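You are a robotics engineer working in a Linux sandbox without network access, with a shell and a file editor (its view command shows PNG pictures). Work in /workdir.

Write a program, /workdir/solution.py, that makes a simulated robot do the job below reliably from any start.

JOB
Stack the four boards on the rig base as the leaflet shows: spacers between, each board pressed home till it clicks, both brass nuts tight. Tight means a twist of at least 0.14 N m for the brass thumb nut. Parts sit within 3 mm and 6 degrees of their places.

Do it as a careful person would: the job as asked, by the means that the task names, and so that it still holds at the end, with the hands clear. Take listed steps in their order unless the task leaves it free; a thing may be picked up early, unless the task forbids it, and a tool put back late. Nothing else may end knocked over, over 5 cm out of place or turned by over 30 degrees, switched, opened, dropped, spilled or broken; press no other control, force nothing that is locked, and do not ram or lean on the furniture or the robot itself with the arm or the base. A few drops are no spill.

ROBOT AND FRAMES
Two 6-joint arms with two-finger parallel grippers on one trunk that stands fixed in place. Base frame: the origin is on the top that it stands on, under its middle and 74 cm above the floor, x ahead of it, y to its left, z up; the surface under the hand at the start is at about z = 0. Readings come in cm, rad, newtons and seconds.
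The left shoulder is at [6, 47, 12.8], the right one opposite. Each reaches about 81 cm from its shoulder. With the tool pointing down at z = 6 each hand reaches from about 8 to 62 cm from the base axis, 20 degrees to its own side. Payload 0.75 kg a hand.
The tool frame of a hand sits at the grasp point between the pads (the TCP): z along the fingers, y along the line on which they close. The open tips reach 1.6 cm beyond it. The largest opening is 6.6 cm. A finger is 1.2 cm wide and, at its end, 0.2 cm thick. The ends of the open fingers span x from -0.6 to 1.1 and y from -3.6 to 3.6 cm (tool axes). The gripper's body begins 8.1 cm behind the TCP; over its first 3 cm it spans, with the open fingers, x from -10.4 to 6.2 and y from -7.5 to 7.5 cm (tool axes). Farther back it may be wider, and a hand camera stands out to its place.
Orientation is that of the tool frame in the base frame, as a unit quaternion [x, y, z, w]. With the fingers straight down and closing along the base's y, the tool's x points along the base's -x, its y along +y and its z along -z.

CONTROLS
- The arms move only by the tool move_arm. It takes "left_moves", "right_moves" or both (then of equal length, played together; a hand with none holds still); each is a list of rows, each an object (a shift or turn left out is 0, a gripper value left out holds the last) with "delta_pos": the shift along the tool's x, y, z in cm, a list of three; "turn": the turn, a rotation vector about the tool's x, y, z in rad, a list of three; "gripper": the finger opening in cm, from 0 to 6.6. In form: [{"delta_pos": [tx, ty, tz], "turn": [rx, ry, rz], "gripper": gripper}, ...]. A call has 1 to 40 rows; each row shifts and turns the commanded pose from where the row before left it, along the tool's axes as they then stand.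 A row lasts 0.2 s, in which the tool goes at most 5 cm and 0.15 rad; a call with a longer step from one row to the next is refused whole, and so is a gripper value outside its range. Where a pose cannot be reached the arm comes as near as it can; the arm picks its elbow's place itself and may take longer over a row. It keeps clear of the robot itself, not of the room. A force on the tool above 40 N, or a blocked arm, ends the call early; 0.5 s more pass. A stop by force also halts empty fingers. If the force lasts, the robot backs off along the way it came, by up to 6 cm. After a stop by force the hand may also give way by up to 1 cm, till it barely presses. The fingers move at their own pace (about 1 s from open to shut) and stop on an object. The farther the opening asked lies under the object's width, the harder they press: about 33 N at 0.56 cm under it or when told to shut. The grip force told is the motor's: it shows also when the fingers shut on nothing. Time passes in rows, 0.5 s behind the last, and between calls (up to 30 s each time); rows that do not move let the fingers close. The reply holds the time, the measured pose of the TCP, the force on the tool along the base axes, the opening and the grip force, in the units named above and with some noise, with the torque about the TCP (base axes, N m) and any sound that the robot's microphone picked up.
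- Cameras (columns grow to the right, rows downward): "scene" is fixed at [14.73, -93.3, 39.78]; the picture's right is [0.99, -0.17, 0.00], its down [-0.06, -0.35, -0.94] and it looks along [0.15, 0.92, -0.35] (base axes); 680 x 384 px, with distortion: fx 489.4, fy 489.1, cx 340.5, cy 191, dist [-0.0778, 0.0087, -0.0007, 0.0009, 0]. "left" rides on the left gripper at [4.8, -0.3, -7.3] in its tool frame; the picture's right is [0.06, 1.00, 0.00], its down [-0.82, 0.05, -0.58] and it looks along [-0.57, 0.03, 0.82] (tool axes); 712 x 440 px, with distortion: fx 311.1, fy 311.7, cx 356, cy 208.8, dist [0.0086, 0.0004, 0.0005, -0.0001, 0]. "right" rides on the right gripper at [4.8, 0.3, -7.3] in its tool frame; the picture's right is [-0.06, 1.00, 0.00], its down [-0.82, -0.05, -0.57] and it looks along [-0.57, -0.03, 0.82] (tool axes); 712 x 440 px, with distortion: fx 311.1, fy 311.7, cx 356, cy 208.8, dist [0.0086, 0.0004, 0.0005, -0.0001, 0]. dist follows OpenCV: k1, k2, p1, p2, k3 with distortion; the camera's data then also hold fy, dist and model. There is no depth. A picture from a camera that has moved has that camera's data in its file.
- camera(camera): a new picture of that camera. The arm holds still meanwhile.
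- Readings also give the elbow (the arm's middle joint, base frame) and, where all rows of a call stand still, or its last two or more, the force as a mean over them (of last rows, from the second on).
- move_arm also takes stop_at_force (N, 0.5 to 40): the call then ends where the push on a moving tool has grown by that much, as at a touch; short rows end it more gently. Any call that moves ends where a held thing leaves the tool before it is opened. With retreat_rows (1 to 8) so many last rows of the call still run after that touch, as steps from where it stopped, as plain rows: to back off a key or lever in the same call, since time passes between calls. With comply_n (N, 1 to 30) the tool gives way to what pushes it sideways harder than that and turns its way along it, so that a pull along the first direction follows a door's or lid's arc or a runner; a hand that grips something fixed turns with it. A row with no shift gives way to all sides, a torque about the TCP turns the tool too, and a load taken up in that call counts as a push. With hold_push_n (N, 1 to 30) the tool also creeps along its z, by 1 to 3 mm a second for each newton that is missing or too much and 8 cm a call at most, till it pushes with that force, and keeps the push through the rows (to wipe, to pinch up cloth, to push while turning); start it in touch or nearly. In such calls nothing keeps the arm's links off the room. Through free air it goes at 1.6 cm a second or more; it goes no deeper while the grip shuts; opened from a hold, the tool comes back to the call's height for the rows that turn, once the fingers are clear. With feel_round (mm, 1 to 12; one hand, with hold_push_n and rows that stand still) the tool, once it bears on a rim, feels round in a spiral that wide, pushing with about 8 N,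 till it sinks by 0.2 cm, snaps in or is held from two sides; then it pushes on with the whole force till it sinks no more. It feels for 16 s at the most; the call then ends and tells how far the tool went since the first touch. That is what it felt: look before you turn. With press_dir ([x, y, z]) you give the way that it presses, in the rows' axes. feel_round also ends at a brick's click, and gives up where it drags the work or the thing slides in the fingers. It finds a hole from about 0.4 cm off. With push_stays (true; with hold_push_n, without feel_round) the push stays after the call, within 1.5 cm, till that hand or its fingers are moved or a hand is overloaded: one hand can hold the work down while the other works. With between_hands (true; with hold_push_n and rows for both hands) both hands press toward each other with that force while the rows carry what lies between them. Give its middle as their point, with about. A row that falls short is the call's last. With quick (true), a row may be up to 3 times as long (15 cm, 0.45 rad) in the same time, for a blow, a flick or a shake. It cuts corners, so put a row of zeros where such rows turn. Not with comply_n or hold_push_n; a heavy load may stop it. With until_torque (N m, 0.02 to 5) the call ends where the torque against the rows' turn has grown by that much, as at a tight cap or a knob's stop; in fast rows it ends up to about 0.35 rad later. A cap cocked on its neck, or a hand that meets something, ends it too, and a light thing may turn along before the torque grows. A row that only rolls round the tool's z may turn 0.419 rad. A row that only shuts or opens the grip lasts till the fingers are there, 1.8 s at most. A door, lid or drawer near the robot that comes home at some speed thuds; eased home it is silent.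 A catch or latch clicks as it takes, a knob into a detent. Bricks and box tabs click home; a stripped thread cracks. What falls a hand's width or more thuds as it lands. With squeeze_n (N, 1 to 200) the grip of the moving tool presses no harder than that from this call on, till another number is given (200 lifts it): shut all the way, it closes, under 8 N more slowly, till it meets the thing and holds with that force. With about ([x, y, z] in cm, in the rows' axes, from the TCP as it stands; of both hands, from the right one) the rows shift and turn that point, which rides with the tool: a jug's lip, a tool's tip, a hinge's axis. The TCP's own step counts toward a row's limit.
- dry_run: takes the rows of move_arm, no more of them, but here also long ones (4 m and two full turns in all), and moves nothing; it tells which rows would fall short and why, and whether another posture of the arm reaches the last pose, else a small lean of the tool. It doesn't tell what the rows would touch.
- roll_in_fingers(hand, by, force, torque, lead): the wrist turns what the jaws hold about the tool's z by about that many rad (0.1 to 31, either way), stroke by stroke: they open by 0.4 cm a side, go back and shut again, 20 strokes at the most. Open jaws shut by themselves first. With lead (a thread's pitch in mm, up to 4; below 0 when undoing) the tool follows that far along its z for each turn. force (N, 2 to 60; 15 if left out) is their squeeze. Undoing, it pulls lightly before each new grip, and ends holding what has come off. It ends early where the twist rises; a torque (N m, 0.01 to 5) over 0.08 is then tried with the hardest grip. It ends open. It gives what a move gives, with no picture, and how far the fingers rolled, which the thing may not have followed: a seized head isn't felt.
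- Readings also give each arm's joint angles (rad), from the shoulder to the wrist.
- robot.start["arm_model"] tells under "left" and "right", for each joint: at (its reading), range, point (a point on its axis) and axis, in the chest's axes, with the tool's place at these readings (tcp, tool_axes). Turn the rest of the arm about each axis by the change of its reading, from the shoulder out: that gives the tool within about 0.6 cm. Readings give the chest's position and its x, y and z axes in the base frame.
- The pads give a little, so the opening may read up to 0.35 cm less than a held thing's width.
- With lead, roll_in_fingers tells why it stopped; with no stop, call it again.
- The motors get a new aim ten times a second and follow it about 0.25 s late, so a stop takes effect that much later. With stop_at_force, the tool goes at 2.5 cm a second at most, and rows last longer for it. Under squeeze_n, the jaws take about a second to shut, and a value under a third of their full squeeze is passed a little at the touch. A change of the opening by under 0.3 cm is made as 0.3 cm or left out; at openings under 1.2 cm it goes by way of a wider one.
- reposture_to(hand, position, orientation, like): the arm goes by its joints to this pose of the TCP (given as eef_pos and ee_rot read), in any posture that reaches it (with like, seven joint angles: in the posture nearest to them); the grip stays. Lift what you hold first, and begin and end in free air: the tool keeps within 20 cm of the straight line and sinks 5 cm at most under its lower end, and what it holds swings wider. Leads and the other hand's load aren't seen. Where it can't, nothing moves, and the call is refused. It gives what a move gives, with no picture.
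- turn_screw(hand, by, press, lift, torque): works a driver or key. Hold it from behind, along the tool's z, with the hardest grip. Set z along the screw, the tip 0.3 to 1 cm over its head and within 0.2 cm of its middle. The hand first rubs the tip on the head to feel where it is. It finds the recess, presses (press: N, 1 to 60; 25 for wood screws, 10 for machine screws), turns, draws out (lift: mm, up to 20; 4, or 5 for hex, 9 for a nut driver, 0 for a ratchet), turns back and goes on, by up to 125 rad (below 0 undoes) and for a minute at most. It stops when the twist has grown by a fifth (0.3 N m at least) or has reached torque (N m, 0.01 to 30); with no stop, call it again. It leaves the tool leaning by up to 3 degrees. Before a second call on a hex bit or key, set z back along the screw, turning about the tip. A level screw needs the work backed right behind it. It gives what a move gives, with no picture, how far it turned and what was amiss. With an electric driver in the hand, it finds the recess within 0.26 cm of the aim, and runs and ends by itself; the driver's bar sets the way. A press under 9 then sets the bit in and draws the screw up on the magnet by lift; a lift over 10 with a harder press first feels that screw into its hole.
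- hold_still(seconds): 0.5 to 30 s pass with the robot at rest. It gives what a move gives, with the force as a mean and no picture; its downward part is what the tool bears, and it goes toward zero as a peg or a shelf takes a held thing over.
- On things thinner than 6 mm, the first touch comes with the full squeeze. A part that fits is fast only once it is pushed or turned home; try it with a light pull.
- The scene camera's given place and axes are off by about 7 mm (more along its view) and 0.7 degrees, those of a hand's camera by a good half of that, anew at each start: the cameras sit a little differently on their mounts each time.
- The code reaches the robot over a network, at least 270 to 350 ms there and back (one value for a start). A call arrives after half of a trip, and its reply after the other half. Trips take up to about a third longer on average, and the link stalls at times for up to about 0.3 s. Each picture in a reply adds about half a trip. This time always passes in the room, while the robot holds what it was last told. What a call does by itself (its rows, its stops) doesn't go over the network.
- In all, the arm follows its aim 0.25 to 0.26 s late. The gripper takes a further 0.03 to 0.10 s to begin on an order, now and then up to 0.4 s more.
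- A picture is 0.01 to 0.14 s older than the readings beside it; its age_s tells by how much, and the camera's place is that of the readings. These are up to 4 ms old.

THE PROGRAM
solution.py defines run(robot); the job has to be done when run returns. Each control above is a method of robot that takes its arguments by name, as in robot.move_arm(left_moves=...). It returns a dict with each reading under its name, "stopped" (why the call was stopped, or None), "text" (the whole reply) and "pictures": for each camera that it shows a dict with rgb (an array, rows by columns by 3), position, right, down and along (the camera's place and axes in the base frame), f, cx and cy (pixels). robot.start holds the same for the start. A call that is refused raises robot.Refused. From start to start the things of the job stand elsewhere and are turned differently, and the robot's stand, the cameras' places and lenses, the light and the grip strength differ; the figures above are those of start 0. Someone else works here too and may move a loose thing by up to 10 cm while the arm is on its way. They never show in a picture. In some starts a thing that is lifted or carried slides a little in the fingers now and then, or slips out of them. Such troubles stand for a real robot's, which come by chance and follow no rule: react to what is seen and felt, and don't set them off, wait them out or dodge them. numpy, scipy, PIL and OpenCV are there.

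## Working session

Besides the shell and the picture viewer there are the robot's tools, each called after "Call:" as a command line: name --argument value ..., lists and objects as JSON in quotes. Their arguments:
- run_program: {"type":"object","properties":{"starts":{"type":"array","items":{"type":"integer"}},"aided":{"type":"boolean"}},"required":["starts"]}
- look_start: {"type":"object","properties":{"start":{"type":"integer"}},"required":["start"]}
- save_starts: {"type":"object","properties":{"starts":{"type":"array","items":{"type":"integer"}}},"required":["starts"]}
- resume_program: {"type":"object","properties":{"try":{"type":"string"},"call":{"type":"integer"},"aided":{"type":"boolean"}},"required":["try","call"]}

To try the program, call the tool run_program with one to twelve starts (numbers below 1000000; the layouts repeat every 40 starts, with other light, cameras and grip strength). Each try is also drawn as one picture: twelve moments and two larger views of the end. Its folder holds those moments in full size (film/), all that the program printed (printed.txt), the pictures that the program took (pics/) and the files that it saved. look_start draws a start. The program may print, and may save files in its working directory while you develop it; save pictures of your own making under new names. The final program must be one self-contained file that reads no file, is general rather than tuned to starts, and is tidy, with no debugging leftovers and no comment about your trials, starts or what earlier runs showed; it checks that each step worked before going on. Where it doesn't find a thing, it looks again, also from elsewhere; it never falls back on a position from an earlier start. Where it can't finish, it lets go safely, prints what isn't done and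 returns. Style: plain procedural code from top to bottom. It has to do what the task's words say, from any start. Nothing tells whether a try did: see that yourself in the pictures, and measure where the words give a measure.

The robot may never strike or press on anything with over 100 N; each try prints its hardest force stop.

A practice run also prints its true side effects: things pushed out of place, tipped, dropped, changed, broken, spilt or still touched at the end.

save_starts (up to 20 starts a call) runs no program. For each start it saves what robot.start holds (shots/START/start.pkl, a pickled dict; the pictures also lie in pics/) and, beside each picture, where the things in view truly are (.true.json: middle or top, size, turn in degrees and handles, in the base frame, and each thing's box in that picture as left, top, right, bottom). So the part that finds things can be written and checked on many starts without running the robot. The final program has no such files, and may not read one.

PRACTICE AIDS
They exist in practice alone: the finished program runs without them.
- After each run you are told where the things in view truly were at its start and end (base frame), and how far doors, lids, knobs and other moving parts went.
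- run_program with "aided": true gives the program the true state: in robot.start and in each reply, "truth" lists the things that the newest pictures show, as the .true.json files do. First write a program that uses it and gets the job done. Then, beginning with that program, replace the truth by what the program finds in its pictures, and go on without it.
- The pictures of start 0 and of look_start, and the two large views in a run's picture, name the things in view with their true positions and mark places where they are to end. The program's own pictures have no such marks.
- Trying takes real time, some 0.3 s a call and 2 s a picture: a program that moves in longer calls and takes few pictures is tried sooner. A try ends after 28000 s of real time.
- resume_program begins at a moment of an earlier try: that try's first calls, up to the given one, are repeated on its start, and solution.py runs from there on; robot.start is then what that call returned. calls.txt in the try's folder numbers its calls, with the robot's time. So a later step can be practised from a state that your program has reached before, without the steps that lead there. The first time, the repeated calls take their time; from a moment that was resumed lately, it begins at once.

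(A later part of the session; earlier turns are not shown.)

```bash
cd /workdir; cp tmp/final_040.py solution.py; cat src/a_geom.py src/b_edges.py
```

```text
"""Stack four boards with spacers on the rig base and tighten the two brass nuts (right arm, hand camera).

Lengths are in cm. Poses are 4 x 4 matrices. A "read" pose is what the motors report; a "true" pose is
that reading corrected by the calibration, which the program fits to its pictures of the rig.
"""
from itertools import product

import cv2
import numpy as np
from scipy.optimize import least_squares
from scipy.spatial.transform import Rotation

# The parts. Their own x points from the short header to the long one, y along the board, z up.
ORDER = ["green", "red", "blue", "white"]
RODS = {-1: "on the right rod", 1: "on the left rod", 0: "board"}
PLATE_HALF, PLATE_TOP = (4.6, 6.9), 1.2
RIG_HALF, RIG_TOP = (3.4, 5.8), 1.96
SCREW_AT, SCREW_R = (2.945, 5.345, 2.03), 0.226
HOLE_X, HOLE_Y, HOLE_R, RING_R = -0.6, 4.2, 0.285, 0.525
ROD_TOP, THREAD_TOP = 9.6, 9.05
BOARD_HALF, BOARD_THICK, BOARD_LYING, HEADER_HIGH = (2.8, 5.0), 0.16, 1.26, 1.05
# The x and the fingers' opening at which their tips bear on flat places of each board, and on its two headers.
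PRESS_AT = {"green": (0.3, 0), "red": (-0.1, 1.7), "blue": (0.15, 1.9), "white": (0, 0), "headers": (-0.05, 4.85)}
# Radius in all, of the top face and of the bore; height; where the widest part begins; the tilts of a fallen one.
ROUND = {"spacer": dict(r=0.6, face=0.6, bore=0.26, high=1.5, hem=0.0, tilts=[np.pi / 2]),
         "nut": dict(r=1.27, face=1.24, bore=0.27, high=1.7, hem=0.78, tilts=[0.91, np.pi / 2, np.pi])}
COLLAR_R = 0.5
LEVEL = ROUND["spacer"]["high"] + BOARD_THICK
TO_LEAFLET = 16.0  # this far behind the rig stands the leaflet, whose drawings look like parts

# The hand and the arm.
TIP, OPEN = 1.6, 6.6
SLID_OUT = TIP - 0.25  # a board whose face lies farther down the fingers hangs by its headers alone
# In the tool's frame: the hull of a finger, and the TCP with the corners of the gripper's body.
FINGER = np.array([[0.92, 0, 1.53], [0.92, 0.16, 1.53], [-0.09, 0, 1.53], [2.23, 3.52, -5.5], [-2.9, 0.7, -5.5]])
BODY = np.array([[0, 0, 0], [3.7, -7.4, -5], [3.7, 0, -5], [3.7, 7.4, -5], [6.2, 0, -8], [-10.4, 0, -10]])
FOOT_R, FOOT_TOP, MAST_R = 11.2, 10.0, 5.0
SAFE = 14.0  # at this height the hand and its load clear the rods
JOINTS = [0, 1, 3, 4, 5, 6]
FRICTION = np.array([5, 10, 8, 2, 3, 5]) / 1000  # how far each joint trails its command, in rad
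# How large the calibration's numbers may be: joint offsets, the camera's shift and turn on its mount, joint sag.
NUMBER_SPREAD = np.r_[1e-6, 0.012, 0.012, [0.035] * 3, [0.4] * 3, [0.008] * 3, 1e-6, 0.005, 0.005, 0.04, 0.03, 1e-6]
X, Y, Z = np.eye(3)
# Places on the table at which the camera is aimed when it seeks things.
TABLE = [np.array([x, y, 0.0]) for x, y in [
    (19, -24), (19, -10), (16, -34), (27, -36), (27, -4), (37, -34), (38, -6), (19, -45),
    (9, -34), (15, 0), (10, -20), (30, -50), (25, 8), (36, 6), (44, -46), (17, -54),
    (44, -20), (25, -44), (25, -55), (47, -5), (48, -35), (28, -26), (36, -14), (38, -45)]]
# Views of the rig for the calibration: the hand's height, yaw and lean.
RIG_VIEWS = [(15, 0, 0), (14, 0.1, 0.45), (14, -0.8, 0.2), (14, -1.6, 0.4), (14, -1.6, -0.2), (14, 0, -0.4),
             (14, 0.8, 0), (14, 1.6, 0.5), (14, 1.6, -0.1), (14, 2.6, 0), (14, 1.6, -0.5), (26, 0.8, -0.1)]

# Turning a nut: the hand's height over its underside, the push on it in N, and the wrist's swing each way.
NUT_GRIP, NUT_PUSH, SWING = 2.4, 6, 2.85
SNUG, TIGHT = 0.09, 0.17  # twists in N m beyond the wrist's friction

S = {}  # what is known of this run: readings, calibration, the rig and the parts


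class Failed(Exception):
    """A step that could not be done."""


class Lost(Exception):
    """The part that the hand held has left it."""


# ---------------------------------------------------------------- poses

def rot(vector):
    return cv2.Rodrigues(np.array(vector, float))[0]


def rotvec(matrix):
    skew = np.array([matrix[2, 1] - matrix[1, 2], matrix[0, 2] - matrix[2, 0], matrix[1, 0] - matrix[0, 1]]) / 2
    sine, cosine = np.linalg.norm(skew), (np.trace(matrix) - 1) / 2
    if cosine < -0.99:
        return cv2.Rodrigues(np.ascontiguousarray(matrix))[0].ravel()
    return skew * (np.arctan2(sine, cosine) / sine if sine > 1e-12 else 1.0)


def pose(position=(0, 0, 0), axes=np.eye(3)):
    result = np.eye(4)
    result[:3, :3], result[:3, 3] = axes, position
    return result


def inverse(T):
    return pose(-T[:3, :3].T @ T[:3, 3], T[:3, :3].T)


def carry(T, points):
    return np.asarray(points, float) @ T[:3, :3].T + T[:3, 3]


def nudge(T, step):
    """T shifted by step[:3] and turned about its own origin by step[3:], both along the outer axes."""
    return pose(T[:3, 3] + step[:3], rot(step[3:]) @ T[:3, :3])


def gap(goal, T):
    """The step by which nudge takes T to goal."""
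    return np.r_[goal[:3, 3] - T[:3, 3], rotvec(goal[:3, :3] @ T[:3, :3].T)]


def lifted(T, height):
    return pose(T[:3, 3] + height * Z, T[:3, :3])


def flat(x, y, yaw, z=0.0):
    return pose([x, y, z], rot(yaw * Z))


def yaw_of(T):
    return np.arctan2(T[1, 0], T[0, 0])


def wrap(angle):
    return (angle + np.pi) % (2 * np.pi) - np.pi


def hand(position, yaw=0.0, lean=0.0):
    """A tool pose with the fingers down, the camera looking toward yaw, the fingers leant that way by lean."""
    return pose(position, rot(yaw * Z) @ rot((np.pi - lean) * Y))


# ---------------------------------------------------------------- the arm's model

def chain(q):
    """The joints' axes and points, and the read tool pose, at the six joint angles q."""
    model, T, axes, points = S["arm"], S["chest"], [], []
    for j, angle in zip(JOINTS, q):
        axis, point = np.array(model["axis"][j]) / np.linalg.norm(model["axis"][j]), np.array(model["point"][j])
        axes.append(T[:3, :3] @ axis)
        points.append(carry(T, point))
        turn = rot(axis * (angle - model["at"][j]))
        T = T @ pose(point - turn @ point, turn)
    u, _, vt = np.linalg.svd(np.array(model["tool_axes"]).T)
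    return np.array(axes), np.array(points), T @ pose(model["tcp"], u @ vt)


def jacobian(q):
    axes, points, tool = chain(q)
    return np.vstack([np.cross(axes, tool[:3, 3] - points).T, axes.T])


def link_data(q):
    """The joints' axes and points, and a measure of the torque that the arm's weight puts on each."""
    axes, points, tool = chain(q)
    masses = [(points[2], 0.7, 2), (points[3], 0.6, 3), (carry(tool, [-0.7, 0, -12]), 1.0, 6)]
    load = [sum(mass * np.cross(place - points[j], -Z) @ axes[j] for place, mass, joints in masses if j < joints)
            for j in range(6)]
    return axes, points, np.array(load) / 50


# ---------------------------------------------------------------- pictures and outlines

def project(view, camera, points):
    local = carry(inverse(camera), points)
    depth = np.maximum(local[..., 2], 0.5)
    x, y = local[..., 0] / depth, local[..., 1] / depth
    k1, k2, p1, p2, k3 = view["dist"]
    r2 = np.minimum(x * x + y * y, 9.0)
    gain = 1 + r2 * (k1 + r2 * (k2 + r2 * k3))
    return np.stack([view["f"] * (x * gain + 2 * p1 * x * y + p2 * (r2 + 2 * x * x)) + view["cx"],
                     view["fy"] * (y * gain + p1 * (r2 + 2 * y * y) + 2 * p2 * x * y) + view["cy"]], -1)


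def sample(image, pixels, method=cv2.INTER_LINEAR):
    pixels = np.atleast_2d(pixels).astype(np.float32)
    pixels = pixels[None] if pixels.ndim == 2 else pixels
    return cv2.remap(image, pixels[..., 0], pixels[..., 1], method)


def is_clear(view, pixels):
    return sample(view["clear"], pixels, cv2.INTER_NEAREST) > 0


# An outline has one row for each edge point: place, direction along the edge, direction outward,
# the colour mix that falls outward (zeros: any change of colour), and how far lower the edge shows where
# its side faces the camera.

def side(a, b, outward, mix, count, drop=0.0):
    a, b = np.array(a, float), np.array(b, float)
    rest = np.r_[(b - a) / np.linalg.norm(b - a), outward, mix, drop]
    return np.c_[np.linspace(a, b, count), np.tile(rest, (count, 1))]


def rectangle(half, z, mix, drop=0.0):
    (hx, hy), sides = half, []
    for s in (-1, 1):
        sides.append(side([s * hx, 0.4 - hy, z], [s * hx, hy - 0.4, z], s * X, mix, 28, drop))
        sides.append(side([0.4 - hx, s * hy, z], [hx - 0.4, s * hy, z], s * Y, mix, 18, drop))
    return np.vstack(sides)


def circle(centre, radius, mix, count):
    angle = np.arange(count) * 2 * np.pi / count
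    outward = np.c_[np.cos(angle), np.sin(angle), 0 * angle]
    return np.c_[centre + radius * outward, np.cross(Z, outward), outward, np.tile(np.r_[mix, 0], (count, 1))]


GREY = np.ones(3) / 3
COLOUR_MIX = {"green": [-0.7, 0.7, 0], "red": [0.7, -0.7, 0], "blue": [-0.7, 0, 0.7], "white": GREY}
ROUND_MIX = {"spacer": [0, 0, 1], "nut": [0.4, 0.4, -1]}
RING_MIX = {"green": [0.8, 0.2, 0], "red": [0, 0.8, 0.2], "blue": [0.7, 0.3, -0.3], "white": [0.5, 0.5, -1.2]}


def rig_outline(plate=True):
    screws = [circle(np.multiply(SCREW_AT, [sx, sy, 1]), SCREW_R, GREY, 10) for sx in (-1, 1) for sy in (-1, 1)]
    frame = [rectangle(PLATE_HALF, PLATE_TOP, GREY, 0.09)] if plate else []
    return np.vstack([rectangle(RIG_HALF, RIG_TOP, -GREY, 0.07)] + frame + screws)


def board_outline(colour):
    edge = rectangle(BOARD_HALF, 0, COLOUR_MIX[colour], 0.025)
    beside_header = (np.abs(edge[:, 6]) > 0.5) & (np.abs(edge[:, 1]) < np.where(edge[:, 0] > 0, 2.8, 1.5))
    rings = [circle([HOLE_X, s * HOLE_Y, 0], RING_R, RING_MIX[colour], 20) for s in (-1, 1)]
    holes = [circle([HOLE_X, s * HOLE_Y, 0], HOLE_R, -GREY, 10) for s in (-1, 1)]
    return np.vstack([edge[~beside_header]] + rings + holes)


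def round_outline(kind):
    top = ROUND[kind]["high"] * Z
    return np.vstack([circle(top, ROUND[kind]["face"], np.zeros(3), 36), circle(top, ROUND[kind]["bore"], -GREY, 12)])


def contour(kind, eye):
    """The contour and the bore of a spacer or nut, as a camera at eye sees them."""
    size, mix, edges, steep = ROUND[kind], ROUND_MIX[kind], [], eye[2] / np.linalg.norm(eye)
    for s, z in ((-1, size["hem"]), (1, size["high"])):
        rim, flank = circle(z * Z, size["r"], mix, 28), s * np.cross(Z, eye) / np.hypot(*eye[:2])
        edges.append(rim[(rim[:, 6:8] @ eye[:2] > size["r"]) != (s * (eye[2] - z) > 0)])
        if np.hypot(*eye[:2]) > 0.5 * abs(eye[2]):
            wall = size["r"] * flank
            edges.append(side(wall + (size["hem"] + 0.15) * Z, wall + (size["high"] - 0.15) * Z, flank, mix, 7))
        if s * steep > 0.4:
            edges.append(circle(max(s, 0) * z * Z, size["bore"], -GREY, 12))
        elif s > 0 and kind == "nut" and steep > -0.7:
            edges.append(side(0.4 * flank, -0.4 * flank, -Z, mix, 6))
            edges += [side(COLLAR_R * out + 0.1 * Z, COLLAR_R * out + 0.5 * Z, out, mix, 4) for out in (-flank, flank)]
    return np.vstack(edges)


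def find_edges(view, camera, outline, place, reach):
    """Seek each outline point across its edge. Gives the points (in the outline's frame), their pixels,
    the edges' normals in the picture, and how many points were in view."""
    points = outline[:, :3].copy()
    facing = ((carry(inverse(place), camera[:3, 3]) - points) * outline[:, 6:9]).sum(1) > 0
    points[:, 2] -= facing * outline[:, 12]
    eye = inverse(place) @ camera
    pixel = project(view, eye, points)
    along = project(view, eye, points + 0.01 * outline[:, 3:6]) - pixel
    along /= np.linalg.norm(along, axis=1)[:, None] + 1e-12
    normal = along[:, ::-1] * [1, -1]
    normal *= np.sign((normal * (project(view, eye, points + 0.01 * outline[:, 6:9]) - pixel)).sum(1))[:, None]
    offsets = np.arange(-reach - 1, reach + 1.01, 0.25)
    track = pixel[:, None] + normal[:, None] * offsets[:, None]
    profile = sum(sample(view["rgb"], track + k * along[:, None], cv2.INTER_CUBIC) for k in (-1, 0, 1)) / 3
    change, mix = profile[:, :-6] - profile[:, 6:], outline[:, None, 9:12]
    fall = np.where(mix.any(2), (change * mix).sum(2), np.linalg.norm(change, axis=2))
    best = fall[:, 1:-1].argmax(1) + 1
    before, peak, after = (fall[np.arange(len(fall)), best + k] for k in (-1, 0, 1))
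    offset = offsets[best + 3] + 0.25 * np.clip((before - after) / (2 * (before - 2 * peak + after) - 1e-6), -1, 1)
    found = pixel + normal * offset[:, None]
    in_view = is_clear(view, pixel)[0]
    good = in_view & is_clear(view, found)[0] & (peak > 7) & (peak >= np.maximum(before, after))
    return points[good], found[good], normal[good], in_view.sum()


def fit_outline(view, camera, outline, place, slack, reaches):
    """Move an outline from place till it lies on the picture's edges; slack tells how far (cm, rad) it may
    go along and about each axis. Gives its pose, the share of its visible points that fit, their number, and
    the root of the information that the picture holds on a nudge of that pose."""
    slack = np.r_[np.maximum(slack, 1e-5), 0.3]
    state = np.zeros(7)  # the nudge, and by how many pixels bright areas bleed outward
    for reach in reaches:
        points, found, normal, in_view = find_edges(view, camera, outline, nudge(place, state[:6]), reach)
        if len(points) < 8:
            return place, 0.0, 0, np.zeros((6, 6))
        bleed = edge_signs(outline, points)

        def misses(step):
            moved = carry(nudge(place, step[:6]), points)
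            return ((project(view, camera, moved) - found) * normal).sum(1) + bleed * step[6]

        for _ in range(4):
            miss = misses(state)
            slope = np.stack([(misses(state + 1e-4 * e) - miss) / 1e-4 for e in np.eye(7)], 1)
            weight = 1 / (1 + (miss / (0.1 + reach / 5)) ** 2) ** 2 / 0.5 ** 2
            normal_matrix = slope.T @ (slope * weight[:, None])
            pull = slope.T @ (miss * weight) + state / slack ** 2
            state = state - np.linalg.solve(normal_matrix + np.diag(slack ** -2), pull)
    fitting = int((np.abs(misses(state)) < max(0.8, 0.4 * reaches[-1])).sum())
    normal_matrix[6, 6] += slack[6] ** -2
    information = normal_matrix[:6, :6] - np.outer(normal_matrix[:6, 6], normal_matrix[6, :6]) / normal_matrix[6, 6]
    values, vectors = np.linalg.eigh(information)
    return nudge(place, state[:6]), fitting / max(in_view, 1), fitting, (vectors * np.sqrt(np.maximum(values, 0))).T


def edge_signs(outline, points):
    nearest = np.abs(points[:, None, :2] - outline[None, :, :2]).sum(2).argmin(1)
    return np.clip(outline[nearest, 9:12].sum(1), -1, 1)


def fit_contour(view, kind, place, slack):
    """Fit a spacer or nut that is within a few millimetres of place, as finely as its distance allows."""
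    eye = carry(inverse(place), view["camera"][:3, 3])
    reaches = np.array([0.35, 0.25, 0.18, 0.15]) * max(view["f"] / np.linalg.norm(eye), 12)
    return fit_outline(view, view["camera"], contour(kind, eye), place, slack, reaches)
```

```bash
cd /workdir; cat src/d_find.py
```

```text
# ---------------------------------------------------------------- finding the loose parts

def round_about(image, radius):
    """The image as seen from each pixel in eight directions, radius px away."""
    shifts = [np.float32([[1, 0, radius * np.cos(a)], [0, 1, radius * np.sin(a)]]) for a in np.arange(8) * np.pi / 4]
    return np.stack([cv2.warpAffine(image, shift, image.shape[1::-1], borderMode=cv2.BORDER_REPLICATE)
                     for shift in shifts])


def seek_holes(view, height, centre=None, half=26.0):
    """The x and y of the darkest small holes at this height, and how dark each is against its rim."""
    scale = 10
    image, valid, corner = top_view(view, height, scale, centre, half)
    image = cv2.GaussianBlur(np.log(image[..., :2].mean(2) + 12), (0, 0), 1.0)
    depth = np.sort(round_about(image, 0.44 * scale), 0)[:3].mean(0) - image
    tops = peaks(depth * cv2.erode(valid.astype(np.uint8), np.ones((11, 11))) - 0.08, 70, scale + 1)
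    return corner + tops / scale, depth[tuple(tops.T)]


def colours_at(view, points):
    pixels = project(view, view["camera"], points)
    return sample(view["rgb"], pixels)[0][is_clear(view, pixels)[0]]


def seek_round(view, kind):
    """Spacers or nuts that stand on the table, by their bore and their pale or golden face: (pose, score) of each."""
    size, found = ROUND[kind], []
    for (x, y), depth in zip(*seek_holes(view, size["high"])):
        face, beyond = (np.log(12 + colours_at(view, circle([x, y, size["high"]], size["r"] + d, GREY, 12)[:, :3]))
                        for d in (-0.17, 0.2))
        if min(len(face), len(beyond)) < 12:
            continue
        golden, paler = np.median(face[:, 0] - face[:, 2]), np.sort(face - beyond, 0)
        if kind == "spacer":
            rim = 2 * paler[5, 2] * (golden < 0.55)
        else:
            rim = np.sort(np.linalg.norm(face - beyond, axis=1))[3] * (golden > 0.6 or paler[3, 1] > 0.15)
        if rim > 0.08:
            place, share, _, _ = fit_outline(view, view["camera"], round_outline(kind), flat(x, y, 0),
                                             [0.2, 0.2, 0, 0, 0, 0], (3, 2, 1.5))
            score = share * np.sqrt(min(depth, 4 * rim) * min(depth, rim))
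            if share > (0.45 if kind == "spacer" else 0.65) and score > 0.27 and not on_rig(place):
                found.append((place, score))
    return found


def find_round(view, kind, near):
    """From close by, the pose of a spacer or nut that stands within 2 cm of near, or None."""
    holes = seek_holes(view, near[2, 3] + ROUND[kind]["high"], near[:3, 3], 2.0)[0]
    fits = [fit_contour(view, kind, flat(x, y, 0, near[2, 3]), [0.3, 0.3, 0.05, 0, 0, 0])
            for x, y in [near[:2, 3], *holes[:4]]]
    place, share, count, _ = max(fits, key=lambda fit: fit[2])
    trace("round", share, count, place[:3, 3] - near[:3, 3])
    return flat(*place[:2, 3], 0, near[2, 3]) if share > 0.55 and count > 20 else None


def colour_names(view, points):
    return ["white" if rgb.min() > 0.55 * rgb.max() else ["red", "green", "blue"][rgb.argmax()]
            for rgb in colours_at(view, points) if rgb.max() > 35 and np.ptp(rgb) + rgb.max() > 75]


def colour_of(view, board):
    """The colour of a board at this pose, or None if its face there is not of one colour."""
    names = colour_names(view, carry(board, [[x, y, 0] for x in (-1.6, 0.3, 2.4) for y in (-4.6, -3.4, 3.4, 4.6)]))
    return next((name for name in ORDER if names.count(name) >= 7), None)


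def seek_boards(view):
    """The pose of each board that lies on the table, by its colour: found by its two holes or where it was before."""
    holes, fits = seek_holes(view, BOARD_LYING)[0], []
    guesses = [(part["place"], (12, 8)) for part in S["parts"] if part["kind"] in ORDER]
    for a, b in np.argwhere(np.abs(np.linalg.norm(holes[:, None] - holes, axis=2) - 2 * HOLE_Y) < 0.25):
        dx, dy = holes[b] - holes[a]
        guesses.append((flat(*(holes[a] + holes[b]) / 2, np.arctan2(-dx, dy), BOARD_LYING) @ pose(-HOLE_X * X), ()))
    for guess, reaches in guesses:
        colour = colour_of(view, guess)
        if colour in ORDER[S["level"]:] and not on_rig(guess):
            place, share, count, _ = fit_outline(view, view["camera"], board_outline(colour), guess,
                                                 [0.2, 0.2, 0.15, 0.01, 0.01, 0.03], (*reaches, 5, 3, 2, 2))
            if share > 0.75 and count > 70:
                fits.append((count, colour, flat(*place[:2, 3], yaw_of(place), BOARD_LYING)))
    return {colour: place for _, colour, place in sorted(fits, key=lambda fit: fit[0])}


def on_rig(place):
    return (np.abs(carry(inverse(S["rig"]), place[:3, 3])[:2]) < PLATE_HALF).all()


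def enter(kind, place, score=1.0):
    """Put a loose part on the list, in the stead of what was listed for it before."""
    S["parts"] = [part for part in S["parts"] if part["kind"] != kind or kind in ROUND and apart(part, place) > 0.5]
    S["parts"].append(dict(kind=kind, place=place, score=score))
    return S["parts"][-1]


def note_parts(view):
    """List what this picture shows on the table, but for the holes of larger parts that look like smaller ones."""
    for colour, place in seek_boards(view).items():
        enter(colour, place)
    for kind in ROUND:
        for place, score in seek_round(view, kind):
            enter(kind, place, score)
    covers = [part for part in S["parts"] if part["kind"] != "spacer"]
    S["parts"] = [part for part in S["parts"] if part["kind"] in ORDER or
                  all(apart(cover, part["place"]) > 0 for cover in covers if cover["kind"] != part["kind"])]


def apart(part, place):
    """How far a place lies outside a part's footprint."""
    x, y, _ = np.abs(carry(inverse(part["place"]), place[:3, 3]))
    if part["kind"] in ROUND:
        return np.hypot(x, y) - ROUND[part["kind"]]["r"]
    half = PLATE_HALF if part["kind"] == "rig" else BOARD_HALF
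    return max(x - half[0], y - half[1])


def fit_resting(view, kind, spot, tilts):
    """Of all the ways in which a spacer or nut can rest near this spot at one of these tilts, the one whose contour
    lies best on the picture's edges, whatever their colour. Gives the pose of its middle, and a score up to 1."""
    size, steps, fits = ROUND[kind], np.arange(-1.4, 1.41, 0.1), []
    middle, shifts = pose((size["high"] + size["hem"]) / 2 * Z), np.array(list(product(steps, steps, [0])))
    for tilt in tilts:
        height = 0.93 * size["r"] * np.sin(tilt) + (size["high"] - size["hem"]) / 2 * abs(np.cos(tilt))
        for heading in np.arange(36 if 0 < tilt < np.pi else 1) * np.pi / 18:
            place = spot @ flat(0, 0, heading, height if tilt else middle[2, 3]) @ pose(axes=rot(tilt * Y)) @ inverse(middle)
            eye = carry(inverse(place), view["camera"][:3, 3])
            outline = contour(kind, eye)
            outward = np.cross(outline[:, 3:6], eye)
            outward *= (0.09 * np.sign((outward * outline[:, 6:9]).sum(1)) / np.linalg.norm(outward, axis=1))[:, None]
            inner, outer = (np.log(12 + sample(view["rgb"], project(view, view["camera"], points + shifts[:, None])))
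                            for points in (carry(place, outline[:, :3] + step) for step in (-outward, outward)))
            is_bore = outline[:, 9] < 0
            edge = np.where(is_bore, (outer - inner) @ GREY / 0.7, np.linalg.norm(outer - inner, axis=2) / 0.4)
            score = np.clip(edge, 0, 1).mean(1)
            fits.append((pose(shifts[score.argmax()]) @ place @ middle, score.max()))
    return max(fits, key=lambda fit: fit[1])


def seek_fallen(view, kind):
    """Spacers or nuts that have fallen over, where edges crowd on the bare table: (pose of its middle, score) of each."""
    radius, scale = ROUND[kind]["r"], 8
    image, valid, corner = top_view(view, radius, scale, half=22)
    image = cv2.GaussianBlur(np.log(image + 12), (0, 0), 1.0)
    dx, dy = np.gradient(image, axis=(0, 1))
    xx, xy, yy = (cv2.GaussianBlur(m.sum(2), (0, 0), 0.7 * radius * scale) for m in (dx * dx, dx * dy, dy * dy))
    crowded = np.sqrt(np.maximum((xx + yy) / 2 - np.hypot((xx - yy) / 2, xy), 0))  # a straight edge counts for nothing
    crowded -= 2 * np.sort(round_about(crowded, (2 * radius + 0.6) * scale), 0)[3]
    unlike_table = np.linalg.norm(image - np.median(image[valid], 0), axis=2)
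    crowded *= np.sort(round_about(unlike_table, (radius + 1.2) * scale), 0)[5] < 0.7
    crowded *= cv2.erode(valid.astype(np.uint8), np.ones((2 * scale + 1,) * 2))
    spots = [flat(*(corner + top / scale), 0) for top in peaks(crowded - 0.015, 40, 2 * scale + 1)]
    spots = [spot for spot in spots if not on_rig(spot) and spot[0, 3] < S["rig"][0, 3] + TO_LEAFLET and
             all(apart(part, spot) > 0.6 for part in S["parts"])]
    return [fit_resting(view, kind, spot, ROUND[kind]["tilts"]) for spot in spots[:6]]


def known(kind):
    return [part for part in S["parts"] if part["kind"] == kind]


def survey(robot):
    """Look over the table till all the parts are known."""
    for place in TABLE:
        if len(known("spacer")) >= 2 * len(ORDER) and len(known("nut")) >= 2 and all(map(known, ORDER)):
            return
        note_parts(look_down_on(robot, place))
```

```bash
cd /workdir; cat src/e_job.py
```

```text
# ---------------------------------------------------------------- picking up

def grip_of(kind):
    """Where a part is taken: a point in the tool's frame, the same in the part's, and the fingers' opening."""
    if kind == "spacer":
        return np.array([0.45, 0, 0.95]), 1.0 * Z, 2.5
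    if kind == "nut":
        return np.array([0.4, 0, 0.9]), 1.25 * Z, 3.8
    return np.array([0.4, 0, 0.7]), -0.08 * Z, OPEN


def across(board, near):
    """Of the two yaws at which the fingers close across a board, the one nearer to near."""
    return min(yaw_of(board) + np.array([1, -1]) * np.pi / 2, key=lambda yaw: abs(wrap(yaw - near)))


def grasp_pose(part, yaw, lean):
    in_tool, in_part, _ = grip_of(part["kind"])
    return hand(carry(part["place"], in_part), yaw, lean) @ pose(-in_tool)


def close_look(part, yaw, lean):
    """The hand pose from which a part is measured just before it is taken."""
    height, ahead = (7.0, 0.25) if part["kind"] in ROUND else (8.5, 0.46)
    return looking_at(carry(part["place"], grip_of(part["kind"])[1]), height, yaw, lean, ahead)


def finger_room(part, yaw):
    """How far the open fingertips stay from the part's neighbours."""
    others = [other for other in S["parts"] if other is not part] + [dict(kind="rig", place=S["rig"])]
    reach = grip_of(part["kind"])[2] / 2
    spots = [flat(*part["place"][:2, 3], yaw) @ pose([x, s * (reach + y), 0])
             for s, x, y in product((-1, 1), (-0.8, 0.8), (0, 0.9))]
    return min(apart(other, spot) for other in others for spot in spots)


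def hand_room(T, opening):
    """How far the fingers, the gripper's body and its camera stay from the stack and its rods."""
    finger = np.concatenate([np.linspace(FINGER[0], [x, 3.6, -5.5], 5) for x in (-2.9, 0, 2.3)]) + opening / 2 * Y
    body = [[x, y, -8.1] for x in (-2.9, 2.4) for y in (0, 2.5, 5, 7.5)]
    body += [[6.2, 1, -6.8], [4, 1, -6.8], [-7, 2.5, -10], [-10.4, 2.5, -10]]
    points = carry(inverse(S["rig"]) @ T, np.concatenate([np.vstack([finger, body]) * [1, s, 1] for s in (-1, 1)]))
    top = ROD_TOP + (1.2 if S["level"] == len(ORDER) else 0)
    return (np.abs(points) - [*RIG_HALF, top]).max(1).min()


def choose_grasp(part):
    """The hand's yaw and lean for a part: upright if it can reach, and clear of the neighbours and the stack."""
    (bearing, distance, _, _), opening = polar(part["place"]), grip_of(part["kind"])[2]
    if part["kind"] in ROUND:
        yaws = bearing + np.arange(-2.6, 2.61, 0.2)
    else:
        yaws = yaw_of(part["place"]) + np.array([1, -1]) * np.pi / 2
    options = []
    for yaw in yaws:
        crowding = 8 * max(0, 0.7 - finger_room(part, yaw)) + (0.2 if distance > 17 else 6) * abs(wrap(yaw - bearing))
        for lean in np.arange(-0.5, 0.71, 0.1):
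            room = min(hand_room(T(part, yaw, lean), opening) for T in (grasp_pose, close_look))
            options.append((crowding + 4 * max(0, 1.2 - room) + 6 * abs(lean), yaw, lean))
    for _, yaw, lean in sorted(options):
        grasp = grasp_pose(part, yaw, lean)
        poses = [grasp, lifted(grasp, 2.5)]
        if part["kind"] in ORDER:
            held = inverse(grasp) @ part["place"]
            poses += [hand_for(held, 0, height) for height in (ROD_TOP + 2.6, seat_of(part["kind"]))]
        if all(map(reachable, poses)):
            return yaw, lean
    raise Failed(f"the {part['kind']} lies out of reach")


def way_to_stand(kind, place, opening):
    """The hand's poses to take a fallen spacer or nut, leant one way, and to set it down, leant the other way."""
    heading, tilt = np.arctan2(place[1, 2], place[0, 2]), np.arccos(place[2, 2])
    grip = pose([-0.42, 0, -1.2 if kind == "spacer" else -0.8])
    standing = [*place[:2, 3], (ROUND[kind]["high"] + ROUND[kind]["hem"]) / 2 + 0.2]
    ways = [(heading, 1), (heading + np.pi, -1)] + [(heading, -1), (heading + np.pi, 1)] * (kind == "spacer")
    for lean, turn, (yaw, way) in product((min(tilt / 2, 0.6), 0.25), (0, 1, -1, 2, -2, 3), ways):
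        poses = (hand(place[:3, 3], yaw, -way * lean) @ grip,
                 hand(standing, yaw + turn, way * min(tilt - lean, 0.68)) @ grip)
        if all(hand_room(T, opening) > 0.5 and reachable(T) and reachable(lifted(T, 3)) for T in poses):
            return poses
    return None


def stand_up(robot, kind, spot):
    """Set the spacer or nut that lies at this spot on its end again."""
    opening = grip_of(kind)[2] + 0.5
    for _ in range(4):
        view = look_down_on(robot, spot)
        note_parts(view)
        fallen = [] if known(kind) else seek_fallen(view, kind)
        near = [(place, score) for place, score in fallen if score > 0.52 and np.linalg.norm(place[:3, 3] - spot) < 4]
        trace("fallen", [(f[0][:3, 3], f[0][:3, 2], round(f[1], 2)) for f in near])
        poses = near and way_to_stand(kind, max(near, key=lambda fit: fit[1])[0], opening)
        if not poses:
            return
        grasp, upright = poses
        fly(robot, lifted(grasp, 3), opening)
        if grasp_at(robot, grasp, kind):
            travel(robot, [lifted(grasp, 2.5), lifted(upright, 2.5)], 2.0)
            settle(robot, lifted(upright, 0.8), 0.3, 3)
            creep(robot, upright)
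        set_fingers(robot, opening)
        rise(robot, 3)
        spot = grasp[:3, 3]


def from_boards(part):
    """How far a part is from the nearest loose board; the nearest go first, to make room for the fingers."""
    return min([apart(board, part["place"]) for board in S["parts"] if board["kind"] in ORDER], default=0)


def next_part(robot, kind):
    """The part of this kind to take next. If none is known, seek it: first where parts went missing."""
    fallen, last = [], (S["missed"] or TABLE[:1])[-1]
    everywhere = sorted(TABLE, key=lambda place: np.linalg.norm(place - last))
    for places, least in ((S["missed"][::-1], 0.75), (everywhere, 0.4)):
        for place in places:
            if not known(kind):
                view = look_down_on(robot, place)
                note_parts(view)
                fallen += seek_fallen(view, kind) if kind in ROUND and not known(kind) else []
        for place, score in sorted(fallen, key=lambda fit: -fit[1])[:5]:
            if score > least and not known(kind):
                stand_up(robot, kind, place[:3, 3])
    if not known(kind):
        raise Failed(f"no {kind} was found")
    return min(known(kind), key=lambda part: (part["score"] < 0.4, from_boards(part)))


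def forget(part):
    S["parts"] = [other for other in S["parts"] if other is not part]


def grasp_at(robot, grasp, kind):
    """From just above, come down to this pose and shut the fingers. Tells whether they hold a part of this kind."""
    above = lifted(grasp, 1.6 if kind in ROUND else 2.2)
    travel(robot, [lifted(above, 0.3)])
    settle(robot, above, 0.1)
    creep(robot, grasp, 0.8, stop_at_force=25)
    settle(robot, grasp, 0.15, 1)
    set_fingers(robot, 0)
    return holds(kind)


def seek_again(robot, place):
    """Look from above at a place where a part went missing or may have been upset."""
    S["missed"].append(place[:3, 3] * [1, 1, 0])
    note_parts(look_down_on(robot, S["missed"][-1]))


def pick(robot, kind):
    """Take a part of this kind from the table. Gives its pose in the tool's frame."""
    opening = grip_of(kind)[2]
    for _ in range(8):
        part = next_part(robot, kind)
        yaw, lean = choose_grasp(part)
        fly(robot, within_reach(close_look(part, yaw, lean)), opening)
        view = look(robot)
        place = find_round(view, kind, part["place"]) if kind in ROUND else seek_boards(view).get(kind)
        forget(part)
        if place is not None and apart(part, place) < 0.6:
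            part = enter(kind, place)
            if finger_room(part, yaw) < min(0.3, finger_room(part, choose_grasp(part)[0]) - 0.2):
                continue
            forget(part)
            if kind in ORDER:
                yaw = across(place, yaw)
            if grasp_at(robot, grasp_pose(part, yaw, lean), kind):
                S["load"], S["taken"] = kind, (part, tool())
                held = inverse(tool()) @ (flat(*place[:2, 3], yaw) if kind in ROUND else place)
                held[1, 3] = 0
                rise(robot, 2.5)
                return held
            set_fingers(robot, opening)
            rise(robot, 2.5)
        trace("MISSED", kind)
        seek_again(robot, part["place"])
    raise Failed(f"the {kind} could not be picked up")


def put_back(robot):
    """Set the load down where it was taken."""
    part, grasp = S["taken"]
    fly(robot, lifted(grasp, 3))
    creep(robot, lifted(grasp, 0.1), 0.8, stop_at_force=20)
    set_fingers(robot, grip_of(part["kind"])[2])
    rise(robot, 3)
    S["parts"].append(part)


# ---------------------------------------------------------------- the rig and the load, seen together

def hide(view, corners):
    cv2.fillConvexPoly(view["clear"], cv2.convexHull(project(view, view["camera"], corners).astype(np.int32)), 0)


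def box(half, low, high):
    return np.array([[x * half[0], y * half[1], z] for x in (-1, 1) for y in (-1, 1) for z in (low, high)])


def refit_rig(view, guess, held):
    """Fits of the rig near a guess, by those of its edges that neither the stack nor the load hides."""
    view = dict(view, clear=view["clear"].copy())
    if S["level"]:
        hide(view, carry(guess, box(np.add(BOARD_HALF, 0.1), RIG_TOP + LEVEL - 0.3, stack_top() + 0.5)))
    if S["load"]:
        size = ROUND.get(S["load"])
        hull = box([size["r"]] * 2, 0, size["high"]) if size else box(np.add(BOARD_HALF, 0.15), -1.2, HEADER_HIGH)
        hide(view, carry(view["tool"] @ held, hull))
    fits = [fit_outline(view, view["camera"], rig_outline(plate), guess, [0.5, 0.5, 0.1, 0, 0, 0.06], reaches)
            for plate in (True, False) for reaches in ((4, 3, 2, 2), (14, 9, 6, 4, 3, 2, 2))]
    trace("rig", [(round(float(f[1]), 2), f[2]) for f in fits], gap(max(fits, key=lambda fit: fit[2])[0], S["rig"]))
    return [fit for fit in fits if fit[1] > 0.6 and fit[2] > 35 or fit[1] > 0.8 and fit[2] > 20]


def track_rig(view, held=None, guesses=()):
    """Fit the rig anew, for it is light and shifts. Tells whether it was seen."""
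    fits = [fit for guess in [S["rig"], *guesses] for fit in refit_rig(view, guess, held)]
    if fits:
        place = max(fits, key=lambda fit: fit[2])[0]
        S["rig"] = flat(*place[:2, 3], yaw_of(place))
    return bool(fits)


def locate_rig(robot):
    """With an empty hand, find the rig again, also if it has been moved: by its dark base or its top board."""
    for shift in [(0, 0, 0), (-5, 8, 0), (-5, -8, 0), (5, 8, 0), (5, -8, 0)]:
        view = look_down_on(robot, carry(S["rig"], stack_top() * Z) + shift)
        if track_rig(view, None, guess_rig(view)):
            return
    raise Failed("the rig base was not found again")


def held_outline(kind, eye):
    """The edges of a spacer or nut that show between the fingers to a camera at eye."""
    size = ROUND[kind]
    rim, hem = (circle(z * Z, size["r"], np.zeros(3), 48) for z in (size["high"], size["hem"]))
    facing = rim[:, 6:8] @ eye[:2] / np.linalg.norm(eye[:2])
    bore = circle(size["high"] * Z, size["bore"], np.zeros(3), 12)
    return np.vstack([rim[np.abs(facing) > 0.55], hem[facing > 0.55], bore[:12 * (kind == "nut")]])


def track_load(view, held):
    """Fit the held part anew, for it may slide. Gives its pose in the tool's frame, and whether it was seen."""
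    camera, kind = inverse(view["tool"]) @ view["camera"], S["load"]
    if kind in ORDER:
        guesses = [nudge(held, np.r_[0, 0, sink, 0, tilt, 0])
                   for sink in (0, 0.6, 1.3, -0.6) for tilt in (0, -0.13, 0.13, -0.26, 0.26)]
        fits = [fit_outline(view, camera, board_outline(kind), guess, [0.5, 0.1, 0.3, 0.04, 0.1, 0.04], reaches)
                for guess in guesses for reaches in ((4, 3, 2, 2), (12, 8, 5, 3, 2, 2))]
    else:
        outline, slack = held_outline(kind, carry(inverse(held), camera[:3, 3])), [0.3, 0.1, 0.05, 0.01, 0.03, 0]
        fits = [fit_outline(view, camera, outline, pose(shift * X) @ held, slack, (4, 3, 2, 2))
                for shift in np.arange(-0.6, 0.61, 0.15)]
    place, share, _, _ = max(fits, key=lambda fit: fit[2])
    trace("load", share, max(fit[2] for fit in fits), gap(place, held))
    return (place, True) if share > 0.45 else (held, False)
```

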